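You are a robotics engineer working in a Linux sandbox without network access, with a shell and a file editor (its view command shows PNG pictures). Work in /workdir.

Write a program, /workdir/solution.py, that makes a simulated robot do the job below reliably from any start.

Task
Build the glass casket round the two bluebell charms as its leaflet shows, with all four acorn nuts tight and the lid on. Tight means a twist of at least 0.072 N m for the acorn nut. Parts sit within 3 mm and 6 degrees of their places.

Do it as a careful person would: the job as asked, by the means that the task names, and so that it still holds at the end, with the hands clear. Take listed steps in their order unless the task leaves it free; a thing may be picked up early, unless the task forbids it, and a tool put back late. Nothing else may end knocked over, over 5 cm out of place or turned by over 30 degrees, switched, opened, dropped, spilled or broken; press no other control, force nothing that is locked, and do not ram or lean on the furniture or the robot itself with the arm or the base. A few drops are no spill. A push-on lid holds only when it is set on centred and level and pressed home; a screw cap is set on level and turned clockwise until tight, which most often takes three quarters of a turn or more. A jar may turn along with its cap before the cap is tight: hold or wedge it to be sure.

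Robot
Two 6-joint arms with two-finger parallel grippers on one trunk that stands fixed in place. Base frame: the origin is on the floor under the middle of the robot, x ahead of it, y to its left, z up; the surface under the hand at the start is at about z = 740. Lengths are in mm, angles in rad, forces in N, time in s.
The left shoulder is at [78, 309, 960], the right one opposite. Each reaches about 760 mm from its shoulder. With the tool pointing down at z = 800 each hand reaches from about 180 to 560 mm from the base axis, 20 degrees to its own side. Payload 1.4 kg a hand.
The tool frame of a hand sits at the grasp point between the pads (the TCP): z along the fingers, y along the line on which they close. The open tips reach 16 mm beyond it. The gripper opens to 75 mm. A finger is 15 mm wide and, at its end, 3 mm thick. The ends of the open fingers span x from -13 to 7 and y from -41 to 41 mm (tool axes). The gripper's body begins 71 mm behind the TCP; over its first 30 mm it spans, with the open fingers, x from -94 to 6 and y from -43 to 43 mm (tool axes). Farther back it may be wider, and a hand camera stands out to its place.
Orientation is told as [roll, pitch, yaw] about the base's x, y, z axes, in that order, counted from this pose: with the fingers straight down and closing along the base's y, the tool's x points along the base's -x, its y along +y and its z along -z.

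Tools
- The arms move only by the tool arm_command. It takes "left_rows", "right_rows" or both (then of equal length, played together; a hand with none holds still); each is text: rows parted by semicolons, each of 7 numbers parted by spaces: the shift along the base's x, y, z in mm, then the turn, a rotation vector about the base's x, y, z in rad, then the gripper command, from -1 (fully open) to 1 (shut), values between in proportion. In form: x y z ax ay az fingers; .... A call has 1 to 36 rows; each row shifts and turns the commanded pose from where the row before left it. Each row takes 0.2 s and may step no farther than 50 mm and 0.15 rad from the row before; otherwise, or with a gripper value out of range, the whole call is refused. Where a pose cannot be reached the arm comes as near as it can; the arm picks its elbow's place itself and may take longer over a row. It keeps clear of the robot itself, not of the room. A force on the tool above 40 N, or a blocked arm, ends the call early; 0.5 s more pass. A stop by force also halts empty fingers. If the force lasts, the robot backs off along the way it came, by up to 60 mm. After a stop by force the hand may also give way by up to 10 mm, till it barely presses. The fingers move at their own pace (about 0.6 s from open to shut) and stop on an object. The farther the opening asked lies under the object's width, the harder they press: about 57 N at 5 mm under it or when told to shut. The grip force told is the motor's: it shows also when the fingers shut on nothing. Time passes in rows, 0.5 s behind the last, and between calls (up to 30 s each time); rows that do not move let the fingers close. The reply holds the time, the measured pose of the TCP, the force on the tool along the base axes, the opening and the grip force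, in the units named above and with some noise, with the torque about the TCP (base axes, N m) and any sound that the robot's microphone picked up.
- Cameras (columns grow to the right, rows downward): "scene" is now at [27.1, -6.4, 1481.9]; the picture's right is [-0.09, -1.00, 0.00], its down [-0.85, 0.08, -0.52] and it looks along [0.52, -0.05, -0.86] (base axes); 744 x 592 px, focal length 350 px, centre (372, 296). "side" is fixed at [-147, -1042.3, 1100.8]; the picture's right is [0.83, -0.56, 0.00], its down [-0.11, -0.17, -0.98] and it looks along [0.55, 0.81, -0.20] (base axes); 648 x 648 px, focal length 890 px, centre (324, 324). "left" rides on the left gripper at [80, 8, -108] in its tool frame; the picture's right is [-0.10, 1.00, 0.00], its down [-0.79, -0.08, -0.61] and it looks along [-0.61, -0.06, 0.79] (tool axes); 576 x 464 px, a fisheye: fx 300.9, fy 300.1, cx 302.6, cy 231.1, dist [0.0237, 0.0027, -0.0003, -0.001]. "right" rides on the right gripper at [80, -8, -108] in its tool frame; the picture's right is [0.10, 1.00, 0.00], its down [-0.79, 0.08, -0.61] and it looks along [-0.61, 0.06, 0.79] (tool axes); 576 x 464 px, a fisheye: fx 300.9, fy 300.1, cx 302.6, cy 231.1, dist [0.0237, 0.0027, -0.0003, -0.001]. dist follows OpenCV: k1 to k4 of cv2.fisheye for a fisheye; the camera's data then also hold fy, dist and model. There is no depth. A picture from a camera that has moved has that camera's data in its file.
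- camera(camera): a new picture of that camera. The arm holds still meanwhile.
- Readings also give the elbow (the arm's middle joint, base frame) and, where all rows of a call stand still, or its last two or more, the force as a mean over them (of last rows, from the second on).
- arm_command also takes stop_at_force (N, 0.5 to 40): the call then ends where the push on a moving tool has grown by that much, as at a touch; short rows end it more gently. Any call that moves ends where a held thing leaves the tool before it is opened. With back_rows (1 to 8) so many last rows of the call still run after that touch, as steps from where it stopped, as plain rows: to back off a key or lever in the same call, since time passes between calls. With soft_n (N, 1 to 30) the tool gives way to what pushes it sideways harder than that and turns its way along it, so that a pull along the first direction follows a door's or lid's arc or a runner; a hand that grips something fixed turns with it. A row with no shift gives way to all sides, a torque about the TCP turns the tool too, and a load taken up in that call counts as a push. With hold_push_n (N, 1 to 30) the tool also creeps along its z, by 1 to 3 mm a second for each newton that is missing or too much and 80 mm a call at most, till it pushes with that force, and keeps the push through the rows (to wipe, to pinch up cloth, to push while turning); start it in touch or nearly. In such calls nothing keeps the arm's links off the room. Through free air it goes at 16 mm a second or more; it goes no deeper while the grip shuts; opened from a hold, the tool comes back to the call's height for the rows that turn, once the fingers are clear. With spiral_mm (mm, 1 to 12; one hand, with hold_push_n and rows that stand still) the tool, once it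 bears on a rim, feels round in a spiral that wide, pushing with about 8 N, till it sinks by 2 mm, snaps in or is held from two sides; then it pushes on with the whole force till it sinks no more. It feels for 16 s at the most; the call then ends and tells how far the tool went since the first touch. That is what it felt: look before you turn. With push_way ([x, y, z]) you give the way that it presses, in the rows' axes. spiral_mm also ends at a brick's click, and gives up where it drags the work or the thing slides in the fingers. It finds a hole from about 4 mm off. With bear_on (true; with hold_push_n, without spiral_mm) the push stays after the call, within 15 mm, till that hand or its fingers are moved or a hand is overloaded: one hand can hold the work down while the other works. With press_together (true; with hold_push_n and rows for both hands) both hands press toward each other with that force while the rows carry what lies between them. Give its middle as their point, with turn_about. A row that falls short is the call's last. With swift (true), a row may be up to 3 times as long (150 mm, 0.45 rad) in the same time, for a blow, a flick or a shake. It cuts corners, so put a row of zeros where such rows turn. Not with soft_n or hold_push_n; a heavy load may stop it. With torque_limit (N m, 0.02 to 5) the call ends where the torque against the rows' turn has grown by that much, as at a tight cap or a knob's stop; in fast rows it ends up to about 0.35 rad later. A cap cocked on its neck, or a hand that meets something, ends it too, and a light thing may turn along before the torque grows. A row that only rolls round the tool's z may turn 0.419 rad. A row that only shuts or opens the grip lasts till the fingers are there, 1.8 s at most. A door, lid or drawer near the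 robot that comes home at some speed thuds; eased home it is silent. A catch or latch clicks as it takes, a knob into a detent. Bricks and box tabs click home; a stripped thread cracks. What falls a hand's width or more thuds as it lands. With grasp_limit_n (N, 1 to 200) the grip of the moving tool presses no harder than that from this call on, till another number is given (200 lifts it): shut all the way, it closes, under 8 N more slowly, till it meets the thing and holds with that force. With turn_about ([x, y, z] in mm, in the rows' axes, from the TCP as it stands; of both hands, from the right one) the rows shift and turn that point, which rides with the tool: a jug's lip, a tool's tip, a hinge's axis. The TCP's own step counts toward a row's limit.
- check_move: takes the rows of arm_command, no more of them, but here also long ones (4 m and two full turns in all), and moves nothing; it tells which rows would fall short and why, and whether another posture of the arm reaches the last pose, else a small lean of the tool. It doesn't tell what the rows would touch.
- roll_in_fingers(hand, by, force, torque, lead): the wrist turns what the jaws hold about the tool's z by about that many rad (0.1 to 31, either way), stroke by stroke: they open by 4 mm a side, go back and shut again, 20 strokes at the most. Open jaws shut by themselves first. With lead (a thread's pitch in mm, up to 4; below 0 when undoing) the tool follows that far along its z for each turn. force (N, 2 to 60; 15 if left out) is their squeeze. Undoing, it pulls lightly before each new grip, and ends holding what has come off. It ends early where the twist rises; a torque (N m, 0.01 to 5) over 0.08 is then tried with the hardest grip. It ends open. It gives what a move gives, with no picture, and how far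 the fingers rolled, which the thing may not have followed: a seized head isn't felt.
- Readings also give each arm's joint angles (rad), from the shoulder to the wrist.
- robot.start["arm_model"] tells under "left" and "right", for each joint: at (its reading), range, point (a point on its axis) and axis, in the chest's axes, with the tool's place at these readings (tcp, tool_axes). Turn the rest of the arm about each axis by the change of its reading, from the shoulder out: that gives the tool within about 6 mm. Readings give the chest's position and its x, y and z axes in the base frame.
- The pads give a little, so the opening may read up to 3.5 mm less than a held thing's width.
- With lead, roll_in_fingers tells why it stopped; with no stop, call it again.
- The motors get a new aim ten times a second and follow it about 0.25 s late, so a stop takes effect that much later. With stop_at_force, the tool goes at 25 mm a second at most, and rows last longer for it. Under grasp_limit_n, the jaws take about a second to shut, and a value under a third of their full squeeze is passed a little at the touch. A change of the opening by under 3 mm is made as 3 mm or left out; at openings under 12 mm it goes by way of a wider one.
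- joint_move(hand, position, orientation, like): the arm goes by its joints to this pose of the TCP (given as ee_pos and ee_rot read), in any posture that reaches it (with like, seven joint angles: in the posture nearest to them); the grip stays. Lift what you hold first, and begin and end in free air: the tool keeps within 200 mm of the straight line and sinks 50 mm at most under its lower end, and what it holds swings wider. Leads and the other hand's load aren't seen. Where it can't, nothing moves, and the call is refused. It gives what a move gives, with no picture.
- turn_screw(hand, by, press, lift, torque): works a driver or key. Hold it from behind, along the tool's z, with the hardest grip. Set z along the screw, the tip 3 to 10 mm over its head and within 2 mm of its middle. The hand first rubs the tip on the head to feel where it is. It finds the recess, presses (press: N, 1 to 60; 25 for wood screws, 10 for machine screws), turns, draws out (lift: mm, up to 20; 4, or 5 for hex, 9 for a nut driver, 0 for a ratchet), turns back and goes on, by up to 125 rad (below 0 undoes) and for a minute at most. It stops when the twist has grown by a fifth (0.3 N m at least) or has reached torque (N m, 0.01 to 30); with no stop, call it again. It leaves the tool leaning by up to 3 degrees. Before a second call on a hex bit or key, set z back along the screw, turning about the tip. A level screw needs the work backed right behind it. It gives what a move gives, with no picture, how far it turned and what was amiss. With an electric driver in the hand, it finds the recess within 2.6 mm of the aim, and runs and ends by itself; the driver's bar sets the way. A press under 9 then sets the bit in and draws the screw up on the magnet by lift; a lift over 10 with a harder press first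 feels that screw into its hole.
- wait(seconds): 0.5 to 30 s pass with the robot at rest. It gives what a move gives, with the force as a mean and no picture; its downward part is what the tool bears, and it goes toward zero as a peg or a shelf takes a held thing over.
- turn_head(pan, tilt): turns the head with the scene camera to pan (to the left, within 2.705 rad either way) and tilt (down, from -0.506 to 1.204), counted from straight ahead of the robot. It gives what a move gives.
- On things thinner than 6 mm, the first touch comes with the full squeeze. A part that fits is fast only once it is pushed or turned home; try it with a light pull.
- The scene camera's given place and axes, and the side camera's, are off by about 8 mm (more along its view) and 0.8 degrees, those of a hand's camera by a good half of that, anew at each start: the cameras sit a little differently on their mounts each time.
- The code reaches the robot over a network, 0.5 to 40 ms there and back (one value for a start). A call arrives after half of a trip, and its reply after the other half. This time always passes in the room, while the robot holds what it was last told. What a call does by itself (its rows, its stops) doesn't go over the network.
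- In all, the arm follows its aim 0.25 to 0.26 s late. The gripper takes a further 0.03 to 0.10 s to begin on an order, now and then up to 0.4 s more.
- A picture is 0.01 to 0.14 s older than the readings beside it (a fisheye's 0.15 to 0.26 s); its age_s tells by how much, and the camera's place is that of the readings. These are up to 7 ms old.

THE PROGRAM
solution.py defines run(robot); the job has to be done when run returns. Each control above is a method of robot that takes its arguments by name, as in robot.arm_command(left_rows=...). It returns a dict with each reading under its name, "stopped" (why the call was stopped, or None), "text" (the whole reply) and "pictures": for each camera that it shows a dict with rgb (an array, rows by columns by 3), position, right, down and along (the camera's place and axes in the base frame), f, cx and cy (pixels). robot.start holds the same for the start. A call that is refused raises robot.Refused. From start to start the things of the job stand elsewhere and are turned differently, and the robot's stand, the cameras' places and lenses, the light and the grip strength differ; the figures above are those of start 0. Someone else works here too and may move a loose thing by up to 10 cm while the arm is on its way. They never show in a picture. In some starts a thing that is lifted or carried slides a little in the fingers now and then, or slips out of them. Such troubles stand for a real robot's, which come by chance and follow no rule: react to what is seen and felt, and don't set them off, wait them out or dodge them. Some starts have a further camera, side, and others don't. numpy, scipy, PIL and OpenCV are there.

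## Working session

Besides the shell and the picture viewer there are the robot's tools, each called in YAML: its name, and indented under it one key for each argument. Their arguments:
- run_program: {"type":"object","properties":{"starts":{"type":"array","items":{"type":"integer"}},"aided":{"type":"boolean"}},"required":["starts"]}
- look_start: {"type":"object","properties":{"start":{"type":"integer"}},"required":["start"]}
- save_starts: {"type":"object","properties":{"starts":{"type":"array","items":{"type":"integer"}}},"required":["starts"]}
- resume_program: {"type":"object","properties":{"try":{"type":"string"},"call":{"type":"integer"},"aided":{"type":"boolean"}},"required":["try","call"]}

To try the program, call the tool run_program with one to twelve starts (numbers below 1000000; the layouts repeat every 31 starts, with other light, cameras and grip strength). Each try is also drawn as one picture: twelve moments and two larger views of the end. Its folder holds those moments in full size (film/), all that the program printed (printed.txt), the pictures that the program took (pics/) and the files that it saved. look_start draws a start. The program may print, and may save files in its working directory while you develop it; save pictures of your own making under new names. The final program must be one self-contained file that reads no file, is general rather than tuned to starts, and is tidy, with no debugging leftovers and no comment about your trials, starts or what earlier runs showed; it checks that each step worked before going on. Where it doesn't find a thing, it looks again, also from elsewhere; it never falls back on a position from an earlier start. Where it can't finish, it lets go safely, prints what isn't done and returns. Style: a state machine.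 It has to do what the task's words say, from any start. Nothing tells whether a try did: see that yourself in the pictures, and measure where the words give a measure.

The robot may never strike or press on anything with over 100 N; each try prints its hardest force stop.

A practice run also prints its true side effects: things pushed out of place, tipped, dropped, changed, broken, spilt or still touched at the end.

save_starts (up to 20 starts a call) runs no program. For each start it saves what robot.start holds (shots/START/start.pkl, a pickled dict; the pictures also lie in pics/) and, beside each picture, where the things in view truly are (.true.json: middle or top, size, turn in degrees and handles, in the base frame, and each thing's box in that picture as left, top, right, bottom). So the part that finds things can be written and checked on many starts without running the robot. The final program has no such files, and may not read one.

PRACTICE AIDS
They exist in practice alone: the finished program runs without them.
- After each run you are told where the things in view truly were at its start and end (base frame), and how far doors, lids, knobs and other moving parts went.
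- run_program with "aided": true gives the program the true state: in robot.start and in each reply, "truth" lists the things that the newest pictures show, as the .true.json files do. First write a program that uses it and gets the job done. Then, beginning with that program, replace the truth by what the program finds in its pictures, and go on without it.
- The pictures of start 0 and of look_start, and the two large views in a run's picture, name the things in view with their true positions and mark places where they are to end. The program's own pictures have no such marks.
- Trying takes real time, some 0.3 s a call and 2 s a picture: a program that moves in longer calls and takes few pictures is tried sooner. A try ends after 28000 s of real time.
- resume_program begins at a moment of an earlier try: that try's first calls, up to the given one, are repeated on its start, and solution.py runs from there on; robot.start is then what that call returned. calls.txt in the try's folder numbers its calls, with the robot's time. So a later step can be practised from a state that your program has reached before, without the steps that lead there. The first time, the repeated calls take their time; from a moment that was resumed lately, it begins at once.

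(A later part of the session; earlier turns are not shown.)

```bash
cd /workdir; cat build.py dev/dbg.py dev/exp.py jolt.py ch.py ev.py ed.py; cat lib.py
```

```text
import sys,glob,base64,zlib,pickle,pickletools,os
src=''.join(open(f).read() for f in sorted(glob.glob('/workdir/src/*.py')))
extra='';res={}
for n in sys.argv[1:]:
    if n.endswith('.pkl'):
        d=open(n,'rb').read();call=next(a for op,a,_ in pickletools.genops(d) if op.name.startswith('BININT'))
        t=[float(l.split()[1]) for l in open(os.path.dirname(n)+'/calls.txt') if l.split()[0]==str(call)][0]
        res[t]=base64.b64encode(zlib.compress(d));print(os.path.dirname(n).split('/')[-1],'call',call,'time',t)
    elif '=' in n: extra+='\n'+n+'\n'
    else: extra+='\n\n'+open('/workdir/dev/'+n+'.py').read()
if res: extra+='\nRESUME=%r\n'%res
open('/workdir/solution.py','w').write(src+extra)
compile(src+extra,'solution.py','exec')
import pickle, time, traceback, io, base64, zlib
np.set_printoptions(precision=2, suppress=True, linewidth=170)
LOG=[]
CALLS=[0]
def say(*a): print('[%d]'%CALLS[0],*[np.round(x,2) if isinstance(x,(float,np.floating)) else x for x in a])
def show(T): return '(%.1f %.1f %.1f yaw %.1f slant %.1f)'%(*T[:3,3],heading(T)/DEG,slant(T)/DEG)
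def dif(A,B):
    e=between(A,B);return '(%.2f %.2f %.2f | %.2f %.2f %.2f)'%(*e[:3],*e[3:]/DEG)
class Spy:
    def __init__(s,r): s.r=r; s.start=r.start; s.Refused=r.Refused; s.last_truth=None; s.see(r.start)
    def see(s,rep):
        if rep.get('truth'): s.last_truth=rep['truth']
    def __getattr__(s,n):
        def f(**k):
            CALLS[0]+=1
            rep=getattr(s.r,n)(**k); s.see(rep)
            if rep.get('stopped'): say('STOP',n,rep['stopped'])
            if 'sound' in rep.get('text','') or 'hear' in rep.get('text',''): say('SOUND',[l for l in rep['text'].split('\n') if 'sound' in l or 'hear' in l])
            return rep
        return f
_look=Arm.look
def look(self,*a,**k):
    v=_look(self,*a,**k); v.index=CALLS[0]
    LOG.append(dict(index=v.index,arm=self.name,q=v.q,slack=v.slack,gap=v.gap,pose=v.pose,tool=self.pose,mount=self.mount,errors=self.errors.copy(),lens={k:x for k,x in v.picture.items()},
        things=[(t.kind,t.pose.copy()) for t in self.scene.things],hold=self.hold,truth=self.rig.robot.last_truth))
    LOG[-1]['lens']['rgb']=cv2.imencode('.png',v.rgb)[1]
    return v
Arm.look=look
def dump(): pickle.dump(LOG,open('log.pkl','wb'))
class _P(pickle.Pickler):
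    def persistent_id(s,o):
        if isinstance(o,type) and globals().get(o.__name__) is o: return o.__name__
        if isinstance(o,Spy): return '!robot'
        if isinstance(o,View): return ('!view',{k:v for k,v in o.picture.items() if k!='rgb'},cv2.imencode('.png',o.hidden)[1].tobytes())
def checkpoint(name,obj):
    f=io.BytesIO();_P(f).dump((CALLS[0],obj));open('ck_%s.pkl'%name,'wb').write(f.getvalue());say('CHECKPOINT',name)
def blank(lens,h):
    h=cv2.imdecode(np.frombuffer(h,np.uint8),0);v=View({**lens,'rgb':np.zeros(h.shape+(3,),np.uint8)});v.hidden=h;return v
def restore(robot,data=None):
    class U(pickle.Unpickler):
        def persistent_load(s,i): return robot if i=='!robot' else None if i=='!none' else blank(*i[1:]) if type(i) is tuple else globals()[i]
    CALLS[0],obj=U(io.BytesIO(data or zlib.decompress(base64.b64decode(RESUME[min(RESUME,key=lambda t:abs(t-robot.start['time']))])))).load()
    w=obj[0];old=w.__dict__.pop('seated',[])
    for t in w.scene.things: t.__dict__.setdefault('seated',t in old);t.__dict__.setdefault('failures',[]);t.__dict__.setdefault('drags',0)
    for a in w.arms: a.__dict__.setdefault('rows_played',999)
    if not w.scene.all('guard'): w.scene.add('guard',np.eye(4))
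    w.__dict__.setdefault('forgotten',[]);w.__dict__.setdefault('comebacks',0);w.__dict__.setdefault('bad_sites',[]);w.__dict__.setdefault('usual_cost',4)
    for t in w.scene.things: t.__dict__.setdefault('seat',w.base.parts.get(t));t.__dict__.setdefault('doubtful',False)
    upgrade_arms(w)
    return obj
def upgrade_arms(w):
    if len(w.left.errors)==25: return
    for a in w.arms:
        a.errors=np.r_[a.errors,np.zeros(6)];a.middle=np.array([400.,300*a.side,950]);_,points,axes=chain(a.side,inverse(a.side,hand_pose(a.middle,0))[0]);a.trim=np.cross(axes,points-a.middle).T
    if w.sightings:
        old=np.array(w.anchors)[:,:3].copy()
        for _ in range(3): w._solve()
        T=rigid_match(old,np.array(w.anchors)[:,:3])
        for t in w.scene.things+[w.site]*bool(w.site):
            if t.kind not in('slab','guard'): t.pose=T@t.pose
        w.head_error=T@w.head_error;w.scene.outline=apply(T,np.c_[w.scene.outline,0*w.scene.outline[:,0]])[:,:2].astype(np.float32)
def truth_of(robot,name): return [t for t in robot.last_truth if t['name']==name]
def truth_survey(rig):
    robot=rig.robot;sc=rig.scene
    for a in rig.arms: a.swing([hand_pose((230,470*a.side,970),.7*a.side)]);a.parked=True
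    rig.call('turn_head',pan=0,tilt=.95);robot.camera(camera='scene')
    for n,k,z in(('casket base','base',740),('casket rim','rim',757),('casket lid','lid',740),('velvet cushion','cushion',740),('casket rim','rim board',740),('acorn board','nut board',740)):
        for t in truth_of(robot,n): sc.add(k,flat(*t['centre'][:2],z,(t['yaw']+90*(k=='nut board'))*DEG))
    ps=sorted(truth_of(robot,'long pane')+truth_of(robot,'short pane'),key=lambda t:t['centre'][0])
    c=np.mean([t['centre'] for t in ps],0);R=sc.add('rack',flat(*c[:2],740,ps[0]['yaw']*DEG))
    for k,t in enumerate(ps): R.parts[sc.add(t['name'],R.pose@shift(0,(k-1.5)*48,8))]=shift(0,(k-1.5)*48,8)
    for t in truth_of(robot,'bluebell charm'):
        T=flat(*t['centre'][:2],t['centre'][2]-6,t['yaw']*DEG+np.pi/2);sc.add('charm',T)
    for t in truth_of(robot,'acorn nut'):
        sc.add('nut',shift(*t['centre'])@pose(rz(t['yaw']*DEG)@rx(t['tilt']*DEG))@shift(z=-9))
def guarded(f):
    def run(robot):
        t0=time.time()
        try: f(Spy(robot))
        except Exception: print(traceback.format_exc()[-600:])
        finally: dump();say('real time',time.time()-t0)
    return run
MOVES=[]
_send=Arm.send
def send(self,aims,hold=2,**o):
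    q0=self.q;r=_send(self,aims,hold,**o)
    MOVES.append(dict(call=CALLS[0],arm=self.name,known=self.aim_known,q0=q0,q=self.q,qa=inverse(self.side,self.aim)[0],n=len(aims),hold=hold,force=self.force,pose=self.pose,gap=self.gap,opt=o));return r
Arm.send=send
_dump=dump
def dump(): _dump();pickle.dump(MOVES,open('moves.pkl','wb'))
_sight=sight
def sight(rig,view,thing,*a,**k):
    old=thing.pose;an=thing.anchor;r=_sight(rig,view,thing,*a,**k)
    if not QUIET or not r: say('sight',view.arm.name,thing.kind,r,dif(old,thing.pose),an,thing.anchor)
    return r
QUIET=False
_say=say
DETAIL=[]
def say(*a):
    line='[%d] '%CALLS[0]+' '.join(str(np.round(x,2) if isinstance(x,(float,np.floating)) else x) for x in a)
    DETAIL.append(line)
    if not QUIET: print(line)
def tell(*a): say(*a);QUIET and print(DETAIL[-1])
_dump2=dump
def dump(): _dump2();open('detail.txt','w').write('\n'.join(DETAIL)+'\n')
def sight(rig,view,thing,*a,**k):
    old=thing.pose;an=thing.anchor;r=_sight(rig,view,thing,*a,**k);say('sight',view.arm.name,thing.kind,r,dif(old,thing.pose),an,thing.anchor);return r
def state_now(w):
    tr=w.robot.last_truth;b=[t for t in tr if t['name']=='casket base'][0];B=flat(*b['centre'][:2],740,b['yaw']*DEG);out=[]
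    for c in tr:
        if c['name']=='bluebell charm':
            p=apply(inv(B),c['centre']);out.append((round(p[0]),round(p[1]),round(wrap((c['yaw']-b['yaw'])*DEG,np.pi)/DEG)))
    n=[(t['centre'][2],t['tilt']) for t in tr if t['name']=='acorn nut' and t['centre'][2]>800]
    return ' '.join('%d,%d,%d'%o for o in sorted(out))+' n%d/%d'%n[0]
def start_nut(self,arm,stud):
    yaws=self.stroke_range(arm,stud)[1:];yaws=yaws[4:]
    for k,(r,h) in enumerate([(0,3),(0,4),(0,5),(.6,3.5),(.6,3.5),(.6,4.5),(1,3.5),(1,3.5),(1,4.5),(1,4.5),(0,7),(1.4,3.5),(1.4,3.5),(1.4,3.5),(1.8,3.5),(1.8,3.5),(2.2,3.5)]):
        a=k*2.2
        seat=inv(self.base.pose)@self.on_stud(stud,yaws[0])@arm.hold
        seat[:3,3]=(*(stud+r*np.array([np.cos(a),np.sin(a)])),NUT_SEAT)
        goal=self.line_up(arm,seat,THREAD+h,0.5);s0=state_now(self)
        off=(arm.pose@arm.hold)[:3,3]-self.stud_place(stud)
        nut,arm.held=arm.held,None
        arm.open_to(17);arm.send([],hold=1)
        arm.look();s1=state_now(self);g=arm.gap
        arm.open_to(22)
        arm.settle(self.on_stud(stud,yaws[0],4.5),(1,1,.7),DEG,5);arm.relax()
        if not 9<arm.shut(30)<16: tell('LOST',np.round(off,1),s0,'|',s1);break
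        arm.look();s2=state_now(self)
        z=(arm.pose@arm.hold)[2,3];arm.hold=inv(arm.pose)@shift(z=self.stud_place(stud)[2]+4-z)@arm.pose@arm.hold;arm.held=nut
        self.measure_hold(arm)
        arm.rise(14,4);arm.look();s3=state_now(self)
        tell(np.round(off,1),g,s0,'|',s1,'|',s2,'|',s3)
    raise SystemExit
Fastener.start_nut=start_nut
from lib import *
import lib,re
def charms(e):
    tr=e['truth'];b=[t for t in tr if t['name']=='casket base'];cs=[t for t in tr if t['name']=='bluebell charm']
    if not b: return None
    B=flat(*b[0]['centre'][:2],740,b[0]['yaw']*DEG);out=[]
    for c in cs:
        p=apply(inv(B),c['centre'])
        if abs(p[0])<50 and abs(p[1])<30 and p[2]<27.5: out.append((p[0],p[1],wrap((c['yaw']-b[0]['yaw'])*DEG,np.pi)/DEG))
    return (np.array(sorted(out)),B) if len(out)==2 else None
for r in sys.argv[1:]:
    L=logof(r);D=[(int(l[1:l.index(']')]),l.strip()) for l in open(f'runs/{r}/detail.txt') if l.startswith('[')]
    M={m['call']:m for m in pickle.load(open(f'runs/{r}/moves.pkl','rb'))}
    for k,(c,l) in enumerate(D):
        if 'on stud' in l:
            c0,miss=next((a,b) for a,b in D[k::-1] if ' miss [' in b);c1,st=next((a,b) for a,b in D[k:] if 'started' in b)
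            A,B=charms(L[c0]),charms(L[c1])
            if A is None or B is None: continue
            d=B[0]-A[0]
            path=np.array([M[i]['pose'][:3,3] for i in range(c0+1,c1) if i in M])-L[c0]['tool'][:3,3]
            print(r[-3:],c,M[c]['arm'][0],'JOLT %.0f %.1f'%(abs(d[:,2]).max(),norm(d[:,:2],axis=1).max()),re.sub(r'\s+',' ',miss.split('miss')[1]),'|',l.split('on stud')[1],'| hand',np.round(path[-4:-1,:2].ravel(),1),'base',dif(A[1],B[1])[1:11])
    lib._logs.clear()
from lib import *
import lib,re
def track(r):
    L=logof(r);last=None;D=[(int(l[1:l.index(']')]),l.strip()) for l in open(f'runs/{r}/detail.txt') if l.startswith('[')]
    for i,e in L.items():
        tr=e['truth'];b=[t for t in tr if t['name']=='casket base'];cs=[t for t in tr if t['name']=='bluebell charm']
        if not b: continue
        B=flat(*b[0]['centre'][:2],740,b[0]['yaw']*DEG);out=[]
        for c in cs:
            p=apply(inv(B),c['centre'])
            if abs(p[0])<50 and abs(p[1])<30 and p[2]<27.5: out.append((round(p[0]),round(p[1]),round(wrap((c['yaw']-b[0]['yaw'])*DEG,np.pi)/DEG)))
        out.sort()
        if len(out)<2: continue
        if last is not None and (np.abs(np.array(out)-np.array(last[1]))>=(3,3,2)).any():
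            print('  ',last[0],'->',i,last[1],out,'base moved',dif(last[2],B)[:12],round(between(last[2],B)[5]/DEG))
            for c,l in D:
                if last[0]<c<=i and not re.search('sight|fit |CHECK|miss \[|offset',l): print('        ',l[:150])
        last=(i,out,B)
    lib._logs.clear()
for r in sys.argv[1:]:
    print(r);track(r)
import sys,re
run=sys.argv[1];lo,hi=(int(sys.argv[2]),int(sys.argv[3])) if len(sys.argv)>3 else (0,99999)
full=len(sys.argv)>3
for l in open(f'/workdir/runs/{run}/detail.txt'):
    m=re.match(r'\[(\d+)\] (.*)',l)
    if not m or not lo<=int(m[1])<=hi: continue
    t=m[2].strip()
    if not t or t.startswith('CHECKPOINT') : continue
    if full:
        if not t.startswith('fit ') or len(sys.argv)>4: print(m[1],t[:170])
        continue
    s=re.match(r'sight \w+ (\w+) (\w+) \((\S+) (\S+) (\S+) \| \S+ \S+ (\S+)\)',t)
    if s:
        if int(m[1])>60 and (s[2]=='False' or max(abs(float(s[3])),abs(float(s[4])),abs(float(s[6])))>4): print(m[1],t[:150])
    elif re.match(r'(site|STOP|SOUND|SHORT|\w+: |wiggle|END)',t): print(m[1],t[:170])
import re
def rep(f,a,b,new):
    s=open('/workdir/src/'+f).read();i=s.index(a);j=s.index(b,i) if b else len(s);open('/workdir/src/'+f,'w').write(s[:i]+new+s[j:])
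def su(f,a,b):
    s=open('/workdir/src/'+f).read();assert s.count(a)==1,(f,a,s.count(a));open('/workdir/src/'+f,'w').write(s.replace(a,b))
import glob,pickle,json,sys,os,time
for f in sorted(glob.glob('/workdir/src/*.py')): exec(compile(open(f).read(),f,'exec'))
np.set_printoptions(precision=2,suppress=True,linewidth=170)
from mont import montage
def show(T): return '(%.1f %.1f %.1f yaw %.1f slant %.1f)'%(*T[:3,3],heading(T)/DEG,slant(T)/DEG)
_logs={}
def logof(run):
    if run not in _logs: _logs[run]={e['index']:e for e in pickle.load(open(f'/workdir/runs/{run}/log.pkl','rb'))}
    return _logs[run]
def getview(run,i):
    e=logof(run)[i]
    if 'rgb' not in e['lens']: return oldview(run,i)
    v=View({**e['lens'],'rgb':cv2.imdecode(e['lens']['rgb'],1)});v.pose=e['pose'];v.e=e;v.gap=e['gap'];v.tool=e['tool'];v.index=i
    v.things={}
    for k,T in e['things']: v.things.setdefault(k,[]).append(T)
    for s in gripper_solids(e['gap']): v.hide(apply(inv(e['mount']),s))
    return v
def dif(A,B):
    e=between(A,B);return '(%.2f %.2f %.2f | %.2f %.2f %.2f)'%(*e[:3],*e[3:]/DEG)
def bgr(v): return np.ascontiguousarray(v.rgb[...,::-1])
def sheet(run,idx,cols=3,sc=1):
    ims=[]
    for i in idx or logof(run):
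        a=bgr(getview(run,i));cv2.putText(a,str(i),(5,22),0,.7,(0,0,255),2);ims.append(a)
    montage(ims,cols,sc=sc)
def picfile(run,i):
    calls=[l.split() for l in open(f'/workdir/runs/{run}/calls.txt')];cams=[int(c[0]) for c in calls if 'camera' in c]
    fs=sorted([f for f in glob.glob(f'/workdir/runs/{run}/pics/*.png') if int(os.path.basename(f).split('_')[0])>0],key=lambda f:int(os.path.basename(f).split('_')[0]))
    if len(fs)==len(cams): return fs[cams.index(i)]
    p=logof(run)[i]['lens']['position']
    return min(fs,key=lambda f:norm(np.array(json.load(open(f[:-4]+'.json')).get('position',(0,0,0)))-p))
def oldview(run,i):
    e=logof(run)[i];f=picfile(run,i)
    v=View({**e['lens'],'rgb':np.ascontiguousarray(cv2.imread(f)[...,::-1])});v.pose=e['pose'];v.e=e
    if 'mount' in e:
        v.gap=e['gap']
        for s in gripper_solids(e['gap']): v.hide(apply(inv(e['mount']),s))
    return v
def zoom(v,box,s,gain=1.3):
    x0,y0,x1,y1=box
    a=cv2.warpAffine(np.ascontiguousarray(v.rgb[...,::-1]),np.array([[1/s,0,x0],[0,1/s,y0]]),(int((x1-x0)*s),int((y1-y0)*s)),flags=cv2.INTER_CUBIC|cv2.WARP_INVERSE_MAP)
    return (255*(a/255.)**(1/gain)).astype(np.uint8)
def dots(a,uv,box,s,col,r=1):
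    for u in np.reshape(uv,(-1,2)): cv2.circle(a,tuple(np.round((u-box[:2])*s*8).astype(int)),int(8*r),col,-1,cv2.LINE_AA,3)
def draw(v,shape,T,s=None,box=None,gain=1.3,W=750):
    P,uv,t,n=edge_pixels(v,shape,T);off,st=nearest_edges(v,uv,t,n,2,1)
    box=np.array((*(uv.min(0)-10),*(uv.max(0)+10)) if box is None else box,float)
    s=s or W/max(box[2]-box[0],(box[3]-box[1])*1.3)
    a=zoom(v,box,s,gain);ok=(abs(off)<.7)&(st>0);dots(a,uv[ok],box,s,(0,255,0));dots(a,uv[~ok],box,s,(0,0,255));return a
def moves(run,lo=0,hi=1e9):
    for m in pickle.load(open(f'/workdir/runs/{run}/moves.pkl','rb')):
        if lo<=m['call']<=hi:
            s=1 if m['arm']=='left' else -1
            a=forward(s,m['qa']);r=forward(s,m['q'])
            print(m['call'],m['arm'][0],'K' if m['known'] else '?',m['n'],m['hold'],np.round(m['pose'][:3,3],1),'lag',np.round(r[:3,3]-a[:3,3],1),'F',m['force'],m['gap'],m['opt'] or '')
def load(path):
    G=globals()
    class U(pickle.Unpickler):
        def persistent_load(s,i): return None if i in('!robot','!none') or type(i) is tuple else G[i]
    return U(open('/workdir/runs/'+path,'rb')).load()[1]
def plot(sc,extra=(),s=1.0,pts=()):
    a=np.full((int(800*s),int(1300*s),3),255,np.uint8)
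    px=lambda P:np.round(np.c_[(550-P[:,1])*s,(900-P[:,0])*s]).astype(np.int32)
    if sc.outline is not None: cv2.polylines(a,[px(np.array(sc.outline))],True,(255,120,0),1)
    for side in(1,-1):
        for r in(460,525,680): cv2.circle(a,tuple(px(shoulder(side)[None])[0].tolist()),int(r*s),(220,220,220),1)
    for t in list(sc.things)+list(extra):
        for lo,hi in t.solids: cv2.polylines(a,[cv2.convexHull(px(apply(t.pose,box_corners(lo,hi))))],True,(0,0,255) if t in extra else (0,0,0) if t.kind in SOLIDS else (0,150,0),1)
    for p in pts: cv2.circle(a,tuple(px(np.array(p)[None])[0].tolist()),3,(255,0,255),-1)
    return a
def world(v):
    sc=Scene();sc.things=[Thing(k,T) for k,T in v.e['things']];b=sc.one('base')
    for t in sc.things:
        s=inv(b.pose)@t.pose
        if t is not b and t.kind in('cushion','charm','long pane','short pane','rim','nut') and (abs(s[:2,3])<(62,42)).all() and 5<s[2,3]<63 and not(v.e['hold'] is not None and norm((v.tool@v.e['hold'])[:3,3]-t.place)<4 and v.gap<60): b.parts[t]=s
    return sc
def heldthing(v,sc): return min(sc.things,key=lambda t:norm((v.tool@v.e['hold'])[:3,3]-t.place))
def isheld(v,sc):
    if v.e['hold'] is None or v.gap>62: return None
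    h=heldthing(v,sc);return h if norm((v.tool@v.e['hold'])[:3,3]-h.place)<.01 else None
def upgrade(w):
    old=w.__dict__.pop('seated',[])
    for t in w.scene.things:
        t.__dict__.setdefault('seated',t in old);t.__dict__.setdefault('failures',[]);t.__dict__.setdefault('drags',0);t.__dict__.setdefault('doubtful',False)
    w.__dict__.setdefault('comebacks',0);w.__dict__.setdefault('bad_sites',[]);w.__dict__.setdefault('usual_cost',4)
    if not w.scene.all('guard'): w.scene.add('guard',np.eye(4))
    w.__dict__.setdefault('forgotten',[])
    return w
_load=load
def load(path):
    w,s=_load(path);return upgrade(w),s
def upgrade_arms(w):
    if len(w.left.errors)==25: return
    for a in w.arms:
        a.errors=np.r_[a.errors,np.zeros(6)];a.middle=np.array([400.,300*a.side,950]);_,points,axes=chain(a.side,inverse(a.side,hand_pose(a.middle,0))[0]);a.trim=np.cross(axes,points-a.middle).T
    if w.sightings:
        old=np.array(w.anchors)[:,:3].copy()
        for _ in range(3): w._solve()
        T=rigid_match(old,np.array(w.anchors)[:,:3])
        for t in w.scene.things+[w.site]*bool(w.site):
            if t.kind not in('slab','guard'): t.pose=T@t.pose
        w.head_error=T@w.head_error;w.scene.outline=apply(T,np.c_[w.scene.outline,0*w.scene.outline[:,0]])[:,:2].astype(np.float32)
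```

```bash
cd /workdir; export OMP_NUM_THREADS=1; cat dev/main.py; sed -n 1,296p src/e_scene.py | grep -n "" | sed -n 1,296p | cut -d: -f2- 
```

```text
STOP_AT=globals().get('STOP_AT');START_AT=globals().get('START_AT')
_print=print
def print(*a):
    if a and not str(a[0]).startswith('['): tell(*a)
    else: _print(*a)
@guarded
def run(robot):
    if robot.start['time']>0: w,state=restore(robot);state=START_AT or state;w.setbacks=0
    else: w,state=Builder(robot),'survey';pickle.dump(robot.last_truth,open('truth0.pkl','wb'))
    t0=time.time()
    while state is not None and state!=STOP_AT:
        say('STATE',state,round(time.time()-t0),getattr(w,'reply',{}).get('time'))
        state=w.step(state)
        checkpoint('%04d_%s'%(CALLS[0],state),(w,state))
        if w.setbacks>MAXSET: break
    tell('END',state,'setbacks',w.setbacks,'tight',len(w.tight),'seated',sum(t.seated for t in w.scene.things))


# ---------------------------------------------------------------- what is on the table

def centred(x, y, low, high):
    return (-x, -y, low), (x, y, high)


def patch(x, y, z, pitch=12.0):
    return [(a, b, z) for a in np.linspace(-x, x, int(2 * x / pitch) + 2) for b in np.linspace(-y, y, int(2 * y / pitch) + 2)]


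def frame(x, y, z, pitch=10.0):
    return [p for p in patch(x, y, z, pitch) if abs(p[0]) == x or abs(p[1]) == y]


def pane_shape(half):
    shape = Shape()
    add_pane(shape, half)
    return shape


SHAPES = {"base": base_shape(), "rim": rim_shape(), "lid": lid_shape(), "cushion": cushion_shape(),
          "disc": disc_shape(), "bail": add_bail(Shape()), "charm": add_bail(disc_shape()),
          "nut": nut_shape(), "walled base": base_shape((0, 1, 2, 10, 11)), "rack": rack_shape((0, 0, 0, 0)),
          "nut board": Convex(np.array(frame(135, 35, 0) + frame(135, 35, BOARD))),
          "long pane": pane_shape(54), "short pane": pane_shape(34)}
SOLIDS = {
    "base": [centred(65, 45, 0, FLOOR)] + [((x - 6, y - 6, 0), (x + 6, y + 6, POST_TOP)) for x, y in STUDS]
    + [((x - 2, y - 2, 0), (x + 2, y + 2, STUD_TOP)) for x, y in STUDS],
    "rim": [((-64, y - 6.5, 0), (64, y + 6.5, RIM_THICK)) for y in (-37.5, 37.5)]
    + [((x - 6.5, -44, 0), (x + 6.5, 44, RIM_THICK)) for x in (-57.5, 57.5)],
    "lid": [centred(56, 36, 0, 10), centred(7, 7, 0, 26)],
    "cushion": [centred(49, 29, 0, 12)],
    "charm": [centred(16.5, 7, 0, 8), centred(7, 16.5, 0, 8), centred(13, 13, 0, 11), ((0, -5, 2), (35, 5, 7))],
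    "nut": [centred(6, 6, 0, 14), centred(3, 3, 0, 18)],
    "rack": [centred(65, 95, 0, BOARD)] + [((-29, y - 8, 0), (29, y + 8, 20)) for y in (-72, -24, 24, 72)],
    "long pane": [centred(54, 1.5, 0, PANE_HEIGHT)],
    "short pane": [centred(34, 1.5, 0, PANE_HEIGHT)],
    "rim board": [centred(70, 50, 0, BOARD)] + [((x - 4, -46, 0), (x + 4, 46, RIM_REST)) for x in (-36, 36)],
    "nut board": [centred(135, 35, 0, BOARD)],
    "bead board": [centred(85, 75, 0, BOARD), centred(62, 62, 0, 30), ((-70, -330, 0), (70, -110, 70)), ((-90, -520, 0), (90, -330, 140))],
    "leaflet": [((z * LEAFLET_LEAN - 3, -214, 0), (200, 214, z + 20)) for z in range(0, 260, 20)],
    "wall": [((15, -900, 0), (300, 900, 900))],
    "slab": [((-200, -445, 810), (155, 445, 890))],
    "guard": [((-200, -460, 795), (172, 460, 900))],
}


class Thing:
    def __init__(self, kind, T):
        self.anchor, self.groove, self.seat, self.parts, self.views = None, None, None, {}, []
        self.seated, self.doubtful, self.misses, self.drags, self.failures = False, False, 0, 0, []
        self.become(kind, T)

    def become(self, kind, T):
        self.kind, self.pose, self.solids, self.studied = kind, T, np.array(SOLIDS[kind], float), False

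    @property
    def shape(self):
        if not self.parts:
            return SHAPES[self.kind]
        walled = any(part.kind == "rim" for part in self.parts)
        shape = Shape().join(SHAPES["walled base" if walled else self.kind], np.eye(4))
        for part, seat in self.parts.items():
            shape.join(part.shape, seat, edges=part.kind == "rim" and part.seated or self.kind == "rack")
        return shape

    def put(self, T):
        """Sets the pose of the thing and of the parts that it carries."""
        self.pose = T
        for part, seat in self.parts.items():
            part.pose = T @ seat

    @property
    def middle(self):
        return apply(self.pose, self.solids[0].mean(0))

    def corners(self):
        return apply(self.pose, box_corners(self.solids[:, 0].min(0), self.solids[:, 1].max(0)))

    def bodies(self, first=0):
        return [apply(self.pose, box_corners(low, high)) for low, high in self.solids[first:]]

    @property
    def place(self):
        return self.pose[:3, 3]

    def distance(self, points):
        """How far each point is outside the thing."""
        local = apply(inv(self.pose), points)[:, None]
        outside = np.maximum(self.solids[:, 0] - local, local - self.solids[:, 1])
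        return (norm(np.maximum(outside, 0), axis=2) + np.minimum(outside.max(2), 0)).min(1)

    def skin(self, pitch=9.0):
        """Points all over the thing's boxes, in its own frame."""
        grids = [itertools.product(*(np.linspace(a, b, int((b - a) / pitch) + 2) for a, b in zip(low, high)))
                 for low, high in self.solids]
        return np.array([point for grid in grids for point in grid])


class Scene:
    def __init__(self):
        self.things, self.outline = [], None

    def add(self, kind, T):
        self.things.append(Thing(kind, T))
        return self.things[-1]

    def all(self, *kinds):
        return [thing for thing in self.things if thing.kind in kinds]

    def one(self, kind):
        return self.all(kind)[0]

    def inside(self, points):
        """How far points are from the table's edge, inward."""
        return np.array([cv2.pointPolygonTest(self.outline, (float(p[0]), float(p[1])), True) for p in points])

    def free_around(self, points, ignore=()):
        """For points on the table, the distance to the nearest thing or edge."""
        points = np.c_[points[:, :2], np.full(len(points), TABLE + 4)]
        return np.min([self.inside(points)] + [thing.distance(points) for thing in self.things if thing not in ignore], axis=0)

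    def clearance(self, points, ignore=(), table=True):
        """The least distance of the points from the things and the table."""
        least = min(points[:, 2].min() - TABLE, 40) if table else 40
        for thing in self.things:
            if thing in ignore:
                continue
            corners = thing.corners()
            near = points[((points > corners.min(0) - least) & (points < corners.max(0) + least)).all(1)]
            if len(near):
                least = min(least, thing.distance(near).min())
            if least <= 0:
                break
        return least


# ---------------------------------------------------------------- moving among the things

SPARE = 18.0


class Hand(Arm):
    """An arm that knows the scene and what it holds."""

    def __init__(self, rig, name):
        super().__init__(rig, name)
        self.scene, self.held, self.hold, self.least_gap = rig.scene, None, None, 0.0
        self.parked = self.busy = False

    def send(self, aims, hold=2, **options):
        stopped = super().send(aims, hold, **options)
        if self.held is not None:
            self.held.put(self.pose @ self.hold)
            thing, slipped = self.held, "left the tool" in (stopped or "")
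            if slipped:
                super().send([], hold=4)
            if self.gap < self.least_gap:
                self.held = None
                thing.put(flat(*thing.place[:2], TABLE, heading(thing.pose)))
                raise Lost(thing, "slipped out of the fingers")
            if slipped:
                raise Lost(thing, "has shifted in the fingers")
        return stopped

    def points(self, gap=None):
        points = hand_points(self.gap if gap is None else gap)
        return points if self.held is None else np.vstack([points, apply(self.hold, self.held.skin())])

    def room(self, T, gap=None, ignore=(), table=True):
        return self.scene.clearance(placed(self.side, T, self.points(gap)), (*ignore, self.held), table)

    def way_room(self, poses):
        """The least clearance, from the things and the other arm, on the way that `swing` takes through the poses."""
        points, least, other = self.points(), 40, self.rig.other(self)
        neighbour = None if other.parked else cKDTree(limb(other.side, other.pose))
        joints = [inverse(self.side, T)[0] for T in poses]
        for q0, q1 in zip(joints, joints[1:]):
            for u in np.linspace(0, 1, int(abs(q1 - q0).max() / 0.04) + 3):
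                T = forward(self.side, q0 + (q1 - q0) * u)
                least = min(least, self.scene.clearance(placed(self.side, T, points), [self.held]))
                if neighbour is not None:
                    least = min(least, neighbour.query(limb(self.side, T))[0].min() - 18)
                if least < 0:
                    return least
        return least

    def within_reach(self, T, spare=SPARE):
        """The pose, drawn toward the shoulder and with the fingers swung outward as far as it has to be."""
        inward = -np.r_[unit(T[:2, 3] - shoulder(self.side)[:2]), 0]
        for _ in range(60):
            q, reach = self.solve(T)
            if reach < spare:
                T = shift(*3 * inward) @ T
            elif 1000 * (JOINT_HIGH[3] - 0.06 - q[3] + self.errors[3]) < spare:
                T = moved(T, np.r_[inward, np.cross(UP, inward) * DEG])
            else:
                break
        return T

    def raised(self, T, level, inward):
        rise = max(level - apply(T, self.points())[:, 2].min(), 0)
        back = unit(shoulder(self.side)[:2] - T[:2, 3]) * np.clip(self.distance(T[:3, 3]) - 280, 0, inward)
        return self.within_reach(shift(*back, rise) @ T) if rise or inward else T

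    def travel(self, goal):
        """Goes to a pose, over the things where the direct way is not clear."""
        other = self.rig.other(self)
        if not other.parked and not other.busy:
            other.park()
        self.parked = False
        self._route(goal)

    def ways_to(self, goal):
        """Ways to a pose, from low to high, each with the clearance that it lacks."""
        start = self.pose
        if norm(between(start, goal)[:3]) < 60 and self.way_room([start, goal]) >= min(20, self.room(start), self.room(goal)) - 1.5:
            yield 0, [goal]
        for level, inward in [(level, 0) for level in range(750, 961, 30)] + [(870, 80), (930, 80), (900, 160)]:
            aloft = [self.raised(T, level, inward) for T in (start, goal)]
            lack = max(20 - self.way_room(aloft), *(min(20, self.room(T)) - 1.5 - self.way_room([T, high])
                                                    for T, high in zip((start, goal), aloft)))
            yield lack + 100 * (min(self.spare(T) for T in aloft) < -30), aloft + [goal]

    def way_to(self, goal):
        alone, tight = self.rig.other(self).parked, []
        for lack, way in self.ways_to(goal):
            if lack > 0:
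                tight.insert(0, (lack, way))
            elif alone or not self.barred(way):
                return way
        tight.sort(key=lambda entry: entry[0])
        for lack, way in tight:
            if lack < tight[0][0] + 5 and (alone or not self.barred(way)):
                return way
        raise Trouble("the %s arm finds no way past the other one" % self.name)

    def _route(self, goal):
        for _ in range(2):
            way = self.way_to(goal)
            if not self.aim_known and self.room(self.pose) < 12 and len(way) > 1:
                self.glide(way[0], pace=20, hold=0)
            if self.room(self.pose) >= 12:
                self.regain_aim()
            stopped = self.swing([T for T in way if T is goal or norm(between(self.pose, T)) > 3], pace=36 if self.held is None else 24)
            if stopped:
                raise Trouble("the %s arm was stopped: %s" % (self.name, stopped))
            miss = between(self.pose, goal)
            if norm(miss[:3]) < 25 and norm(miss[3:]) < 8 * DEG:
                return
            say('   SHORT', dif(self.pose, goal), self.rig.reply['text'][:300])
        raise Trouble("the %s hand does not get to its place" % self.name)

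    @property
    def home(self):
        return hand_pose((200, 500 * self.side, 1000), 0.95 * self.side)

    def park(self):
        """Takes the hand out of the way; the other one first, where that bars its way."""
        other = self.rig.other(self)
        try:
            self._route(self.home)
        except Trouble:
            if other.parked or other.held is not None:
                raise
            other._route(other.home)
            other.parked = True
            self._route(self.home)
        self.parked = True

    def viewpoint(self, target, turn=0.0, tilt=0.0, lean=0.0, distance=90.0, aside=(15, 0)):
        """A clear pose within reach, near the one asked for, from which the camera sees the target."""
        for more_tilt, more_distance in sorted(itertools.product(np.arange(0, 0.9, 0.1), range(0, 160, 15)),
                                               key=lambda more: more[0] * 150 + more[1]):
            for less_turn in (1, 0.7, 0.4, 0):
                T = hand_pose((0, 0, 0), self.azimuth(target) + turn * less_turn, tilt + more_tilt, lean)
                T[:3, 3] = target - T[:3, :3] @ (*aside, distance + more_distance)
                if self.spare(T) > SPARE and self.distance(T[:3, 3]) > 170 and self.room(T) > 20:
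                    return T
        raise Trouble("the %s hand finds no place to look from" % self.name)

    def overlook(self, target, turn):
        """A clear pose from which the camera looks down on a small thing, steeply and from near by. With its cost."""
        choices = []
        for pitch, roll, ahead, distance in itertools.product(
                np.arange(-0.3, 1.1, 0.1), np.sign(turn) * np.arange(0.4, 2, 0.3), (-30, 0, 40, 80), (55, 75, 100, 140, 190)):
            R = rz(self.azimuth(target)) @ ry(-pitch) @ rz(roll) @ DOWN
            T = pose(R, target - R @ (ahead, 0, distance))
            line = target - apply(T, self.mount[:3, 3])
            slope = np.arccos(-unit(line)[2])
            cost = norm(line) + 150 * abs(slope - 0.45) + 20 * abs(roll - turn) + 30 * abs(pitch) + 0.2 * abs(ahead)
            choices.append((cost + 100 * (ahead < 0 and distance < 140), T))
        return next(((cost, T) for cost, T in sorted(choices, key=lambda choice: choice[0])
                     if self.spare(T) > SPARE and self.distance(T[:3, 3]) > 150 and self.room(T, 75) > 20), (np.inf, None))
```

```bash
cd /workdir; export OMP_NUM_THREADS=1; timeout 500 python3 jolt.py $(ls runs | grep ^048) 2>&1 | cut -c1-200
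```

```text
155 664 r JOLT 1 3.2  [0.33 0.33 0.02] [ 0.24 -0.09 0.02] |  3.18 (-0.02 0.17 3.18 | -0.39 0.04 -0.14) | hand [ 0.2  0.4  0.3  0.4  1.8 -1.4] base 0.00 0.00 
155 817 r JOLT 0 1.0  [0.08 0.43 0.39] [-0.03 -0.24 0.2 ] |  2.82 (0.17 -0.12 2.82 | 0.09 -0.16 -0.34) | hand [ 0.2  0.2  0.2  0.3  0.7 -0.8] base 0.00 0.00 
155 957 l JOLT 1 1.0  [-0.2 -0.41 0.62] [-0. 0.04 -0.15] |  3.34 (0.66 -0.19 3.34 | -0.25 -0.35 0.10) | hand [ 0.6 -0.6  0.6 -0.6 -0.1 -0.7] base 0.00 0.00 
155 1090 l JOLT 0 1.0  [-0.11 0.15 0.57] [-0.05 -0. 0.27] |  3.58 (0.45 -0.17 3.58 | -0.04 -0.32 -0.30) | hand [ 0.3  0.   0.3 -0.  -0.3  0.5] base 0.00 0.00 
157 696 r JOLT 3 2.7  [ 0.06 -0.5 0.05] [-0.02 0.05 0.04] |  4.07 (-0.34 -0.62 4.07 | 0.16 -0.15 -0.24) | hand [-0.3 -1.1 -0.3 -1.1  0.8 -2.9] base 0.00 -1.00
157 837 r JOLT 4 3.5  [-0.45 0.16 0.7 ] [ 0.01 0.14 -0.07] |  3.51 (-0.06 -0.76 3.51 | 0.04 0.16 -0.20) | hand [-0.5 -0.5 -0.5 -0.5 -1.4  0.3] base -1.00 -1.0
159 677 r JOLT 0 1.0  [-0.1 0.11 -0.54] [-0.09 -0.04 -0.06] |  2.33 (-0.43 -0.50 2.33 | 0.41 -0.18 0.06) | hand [-0.5 -0.4 -0.5 -0.4  0.7 -2.1] base 0.00 -1.00
159 805 r JOLT 0 0.0  [ 0.45 -0.17 1.19] [ 0.17 -0.01 -0.25] |  2.79 (-0.69 0.29 2.79 | -0.11 -0.18 0.32) | hand [-0.2  0.1 -0.3  0.1  1.9 -4. ] base 0.00 0.00 
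159 952 l JOLT 0 1.0  [ 0.09 -0.21 0.06] [0.02 0.02 0.01] |  3.53 (-0.07 -0.69 3.53 | -0.14 -0.33 -0.18) | hand [-0.1 -0.9 -0.1 -0.9  0.8  0.2] base 1.00 0.00 
159 1096 l JOLT 0 1.0  [0.06 0.09 1.34] [-0.21 -0.17 -0.17] |  3.35 (0.91 -0.49 3.35 | 0.05 -0.20 0.24) | hand [ 0.9 -0.3  0.9 -0.3 -0.2 -1.3] base 0.00 -1.00
161 676 l JOLT 7 2.2  [0.39 0.11 0.34] [ 0.05 -0.22 -0.06] |  3.04 (-1.07 0.85 3.04 | 0.04 0.01 -0.30) | hand [-0.8  0.9 -0.7  0.9  0.4  1.8] base 0.00 0.00 
161 828 r JOLT 2 0.0  [ 0.33 0.26 -0.12] [-0.02 0.1 0.23] |  2.85 (0.57 0.21 2.85 | 0.19 -0.42 -0.30) | hand [ 1.   0.5  0.9  0.5  4.4 -3.1] base 1.00 0.00 
161 963 l JOLT 1 1.2  [-0.09 -0.01 0.14] [ 0.03 0. -0.04] |  3.84 (0.91 -0.46 3.84 | -0.36 -0.16 0.12) | hand [ 0.8 -0.4  0.8 -0.5 -5.1  0. ] base -2.00 3.00
161 1125 r JOLT 0 0.0  [ 0. -0.6 0.42] [-0.17 0.09 -0.02] |  3.68 (-0.41 -0.19 3.68 | 0.13 -0.06 -0.03) | hand [-0.3 -0.7 -0.4 -0.7  0.1 -0.7] base 0.00 0.00 
163 629 r JOLT 0 0.0  [ 0.02 -0.25 -0.9 ] [-0.06 -0.17 -0.27] |  3.15 (0.10 0.02 3.15 | 0.30 -0.18 0.19) | hand [ 0.1 -0.2  0.1 -0.2  0.5 -0.9] base 0.00 0.00 
163 792 r JOLT 1 0.5  [-0.44 -0.24 -0.24] [-0.04 0. 0.01] |  3.17 (0.15 -0.23 3.17 | 0.22 -0.15 -0.13) | hand [-0.5 -0.2 -0.3 -0.4  0.8 -1.8] base 0.00 0.00 
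163 900 l JOLT 2 1.9  [-0.09 0.14 0.77] [-0.1 0.09 -0.07] |  3.09 (0.39 0.30 3.09 | 0.09 -0.32 0.23) | hand [ 0.2  0.5  0.3  0.5 -0.   0.6] base 0.00 0.00 
163 1053 l JOLT 3 1.4  [-0.13 -0.12 0.96] [-0. -0.1 -0.15] |  3.97 (0.89 -0.57 3.97 | -0.24 -0.16 0.11) | hand [ 0.6 -0.7  0.7 -0.7 -2.8  1.4] base -3.00 1.00
164 548 r JOLT 2 1.4  [0.09 0.47 0.11] [-0.04 -0.02 0.16] |  3.1 (-0.30 -0.39 3.10 | 0.14 -0.12 -0.43) | hand [-0.2 -0.  -0.2  0.1  1.  -1.4] base 0.00 0.00 
164 706 r JOLT 2 3.2  [0.17 0.06 1.35] [0.16 0.1 0.05] |  4.26 (-0.30 -0.39 4.26 | -0.01 -0.38 -0.22) | hand [ -0.   -0.4  -0.1  -0.4  -9.4 -10.3] base -6.00 -4.0
164 743 r JOLT 1 1.0  [ 0.11 -0.09 -0.33] [ 0.12 -0.03 -0.12] |  3.76 (0.39 0.51 3.76 | 0.20 -0.38 -0.09) | hand [ 0.4  0.5  0.5  0.4  1.4 -1.7] base 0.00 -1.00
164 877 l JOLT 1 1.0  [-0.37 0.14 0.89] [ 0.1 0.15 -0.03] |  3.65 (0.61 0.01 3.65 | -0.05 -0.39 0.08) | hand [ 0.  -0.1  0.4  0.1 -0.8 -1.5] base 1.00 0.00 
164 1036 l JOLT 2 3.2  [0.15 0.01 0.11] [0.13 0.21 0.35] |  2.47 (0.58 -0.11 2.47 | -0.44 -0.39 -0.12) | hand [ 0.9 -0.   0.8 -0.1 -0.2 -1.6] base 2.00 0.00 
165 817 r JOLT 0 0.0  [ 0.23 -0.26 1.47] [-0.07 -0.12 0.13] |  3.14 (-0.05 0.26 3.14 | 0.14 0.15 -0.19) | hand [ 0.2  0.   0.1  0.   0.2 -0.2] base 0.00 0.00 
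165 986 l JOLT 1 1.0  [-0.09 -0.09 0.23] [0.15 0.08 0.14] |  3.76 (0.47 -0.41 3.76 | -0.26 -0.10 -0.31) | hand [ 0.3 -0.4  0.4 -0.5 -0.1 -2. ] base 1.00 0.00 
165 1112 r JOLT 0 1.0  [-0.09 -0.09 0.47] [-0.07 -0.08 -0.15] |  3.14 (-0.21 0.04 3.14 | 0.03 0.03 0.13) | hand [-0.4 -0.  -0.3 -0.   0.9 -2.2] base 0.00 0.00 
165 1267 l JOLT 0 1.0  [-0.39 0.05 -0.87] [-0.07 -0.08 0. ] |  2.97 (0.04 0.15 2.97 | -0.08 -0.12 -0.09) | hand [-0.2  0.4 -0.4  0.2 -0.4  0.3] base 0.00 1.00 
166 569 r JOLT 1 1.0  [ 0.24 -0.15 -0.56] [ 0.23 -0.05 -0.03] |  4.23 (-0.15 0.00 4.23 | 0.03 -0.08 -0.02) | hand [ 0.1 -0.2  0.1 -0.2  0.7 -1.6] base 0.00 0.00 
166 743 r JOLT 1 1.7  [-0.02 -0.24 -1.79] [ 0.16 -0.09 0.1 ] |  3.62 (-0.31 -0.65 3.62 | -0.15 0.09 -0.16) | hand [-0.5 -1.  -0.3 -1.   1.3 -3.1] base -1.00 0.00
166 904 l JOLT 0 1.0  [0.14 0. 0.16] [-0.1 -0.13 0.05] |  3.76 (0.19 0.10 3.76 | 0.02 -0.02 -0.25) | hand [ 0.3 -0.1  0.3  0.1 -0.4 -1. ] base 1.00 0.00 
166 1073 l JOLT 1 1.4  [ 0.07 -0.14 1.09] [ 0.08 -0.09 0.03] |  3.55 (0.01 0.11 3.55 | -0.22 -0.15 0.05) | hand [ 0.1 -0.1  0.1 -0.1 -0.  -0.1] base 0.00 0.00 
177 738 r JOLT 4 2.2  [-0.06 0.42 1.46] [-0.1 -0.02 0.22] |  4.05 (0.86 -0.89 4.05 | -0.35 -0.34 -0.47) | hand [ 1.  -0.6  0.8 -0.4  0.2 -0.6] base 0.00 0.00 
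177 879 r JOLT 1 1.4  [-0. 0.33 -0.74] [ 0.12 -0.02 0.06] |  3.35 (0.59 0.04 3.35 | -0.01 -0.20 -0.44) | hand [0.5 0.2 0.6 0.3 0.6 0.7] base 1.00 0.00 
177 1081 l JOLT 1 1.3  [-1.5 0.34 0.19] [-0.21 -0.15 -0.1 ] |  5.18 (-0.22 -0.33 5.18 | -0.23 -0.25 0.02) | hand [-1.8  0.3 -1.8  0.1  1.7 -1.7] base 1.00 2.00 
179 664 r JOLT 0 1.4  [-0.09 -0.26 -0.01] [-0.06 0.14 -0.19] |  3.53 (-0.19 -0.05 3.53 | 0.19 -0.27 0.11) | hand [-0.2 -0.4 -0.2 -0.3 -0.1 -0.6] base 1.00 1.00 
179 818 r JOLT 1 1.0  [-0.33 -0.27 0.23] [0.12 0.16 0.02] |  3.06 (-0.23 -0.24 3.06 | -0.15 -0.20 0.01) | hand [-0.6 -0.6 -0.5 -0.6  1.1 -3.4] base 0.00 0.00 
179 988 l JOLT 2 2.2  [-0.34 0.04 1.35] [ 0.04 0.06 -0.03] |  3.5 (-0.75 1.99 3.50 | 0.23 0.36 0.11) | hand [-1.3  2.  -1.2  1.9 -3.7 -0.6] base -1.00 2.00
179 1139 l JOLT 1 1.2  [-0.09 0.06 -0.48] [ 0.02 -0.01 -0.17] |  4.23 (0.82 -0.25 4.23 | -0.22 -0.34 0.23) | hand [ 0.6 -0.2  0.7 -0.2 -1.3 -1.3] base 1.00 -1.00
185 737 r JOLT 0 0.0  [0.23 0.13 0.72] [-0.12 -0.01 -0.17] |  3.25 (-0.22 -0.16 3.25 | -0.10 0.08 -0.17) | hand [ 0.3  0.   0.1 -0.  -0.  -0. ] base 0.00 0.00 
185 895 r JOLT 0 1.0  [ 0.41 -0.24 0.43] [-0.05 -0.01 -0.06] |  2.59 (-0.23 -0.12 2.59 | 0.06 0.01 0.05) | hand [ 0.2 -0.3  0.2 -0.3  0.9 -1.3] base 0.00 0.00 
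185 1066 l JOLT 1 0.0  [-0.15 0.52 -0.36] [0.03 0.18 0.1 ] |  3.14 (-0.56 -0.04 3.14 | -0.26 -0.39 -0.26) | hand [-0.7  0.4 -0.7  0.5 -1.4 -1. ] base 0.00 0.00 
185 1198 l JOLT 1 1.4  [ 0.18 -0.11 1.48] [-0.11 -0.1 0.14] |  3.23 (-0.11 -0.14 3.23 | -0.04 0.03 -0.32) | hand [-0.  -0.2  0.  -0.2 -1.8 -3.1] base 0.00 1.00 
```

```bash
cd /workdir; export OMP_NUM_THREADS=1; timeout 500 python3 ch.py 048_start166 048_start161 048_start157 2>&1 | cut -c1-200 | head -70
```

```text
/workdir/ch.py:17: SyntaxWarning: invalid escape sequence '\['
  if last[0]<c<=i and not re.search('sight|fit |CHECK|miss \[|offset',l): print('        ',l[:150])
048_start166
   534 -> 545 [(-26, -10, -1), (26, -9, -1)] [(-28, -10, 3), (25, -7, 4)] base moved (1.00 0.00 0 0
   884 -> 895 [(-27, -10, 4), (25, -7, 5)] [(-22, -8, 14), (27, -7, 2)] base moved (-2.00 2.00  1
048_start161
   669 -> 679 [(-25, 8, 0), (28, 8, 0)] [(-24, 10, -3), (29, 10, -7)] base moved (0.00 0.00 0 0
         [676]    on stud 3.04 (-1.07 0.85 3.04 | 0.04 0.01 -0.30)
         [679]    started [-0.5  -0.31  2.73] True
   822 -> 831 [(-24, 10, -4), (29, 10, -8)] [(-24, 10, -2), (29, 10, -6)] base moved (1.00 0.00 0 0
         [828]    on stud 2.85 (0.57 0.21 2.85 | 0.19 -0.42 -0.30)
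         [831]    started [-0.79  0.04  3.97] True
048_start157
   691 -> 699 [(-26, 8, -1), (26, 8, -2)] [(-27, 9, 1), (25, 10, 1)] base moved (0.00 -1.00  -1
         [696]    on stud 4.07 (-0.34 -0.62 4.07 | 0.16 -0.15 -0.24)
         [699]    started [-0.61 -0.83  1.98] True
   832 -> 840 [(-27, 9, 1), (25, 9, 0)] [(-26, 7, 5), (28, 8, -3)] base moved (-1.00 -1.00 1
         [837]    on stud 3.51 (-0.06 -0.76 3.51 | 0.04 0.16 -0.20)
         [840]    started [ 0.07 -1.1   2.08] True
```

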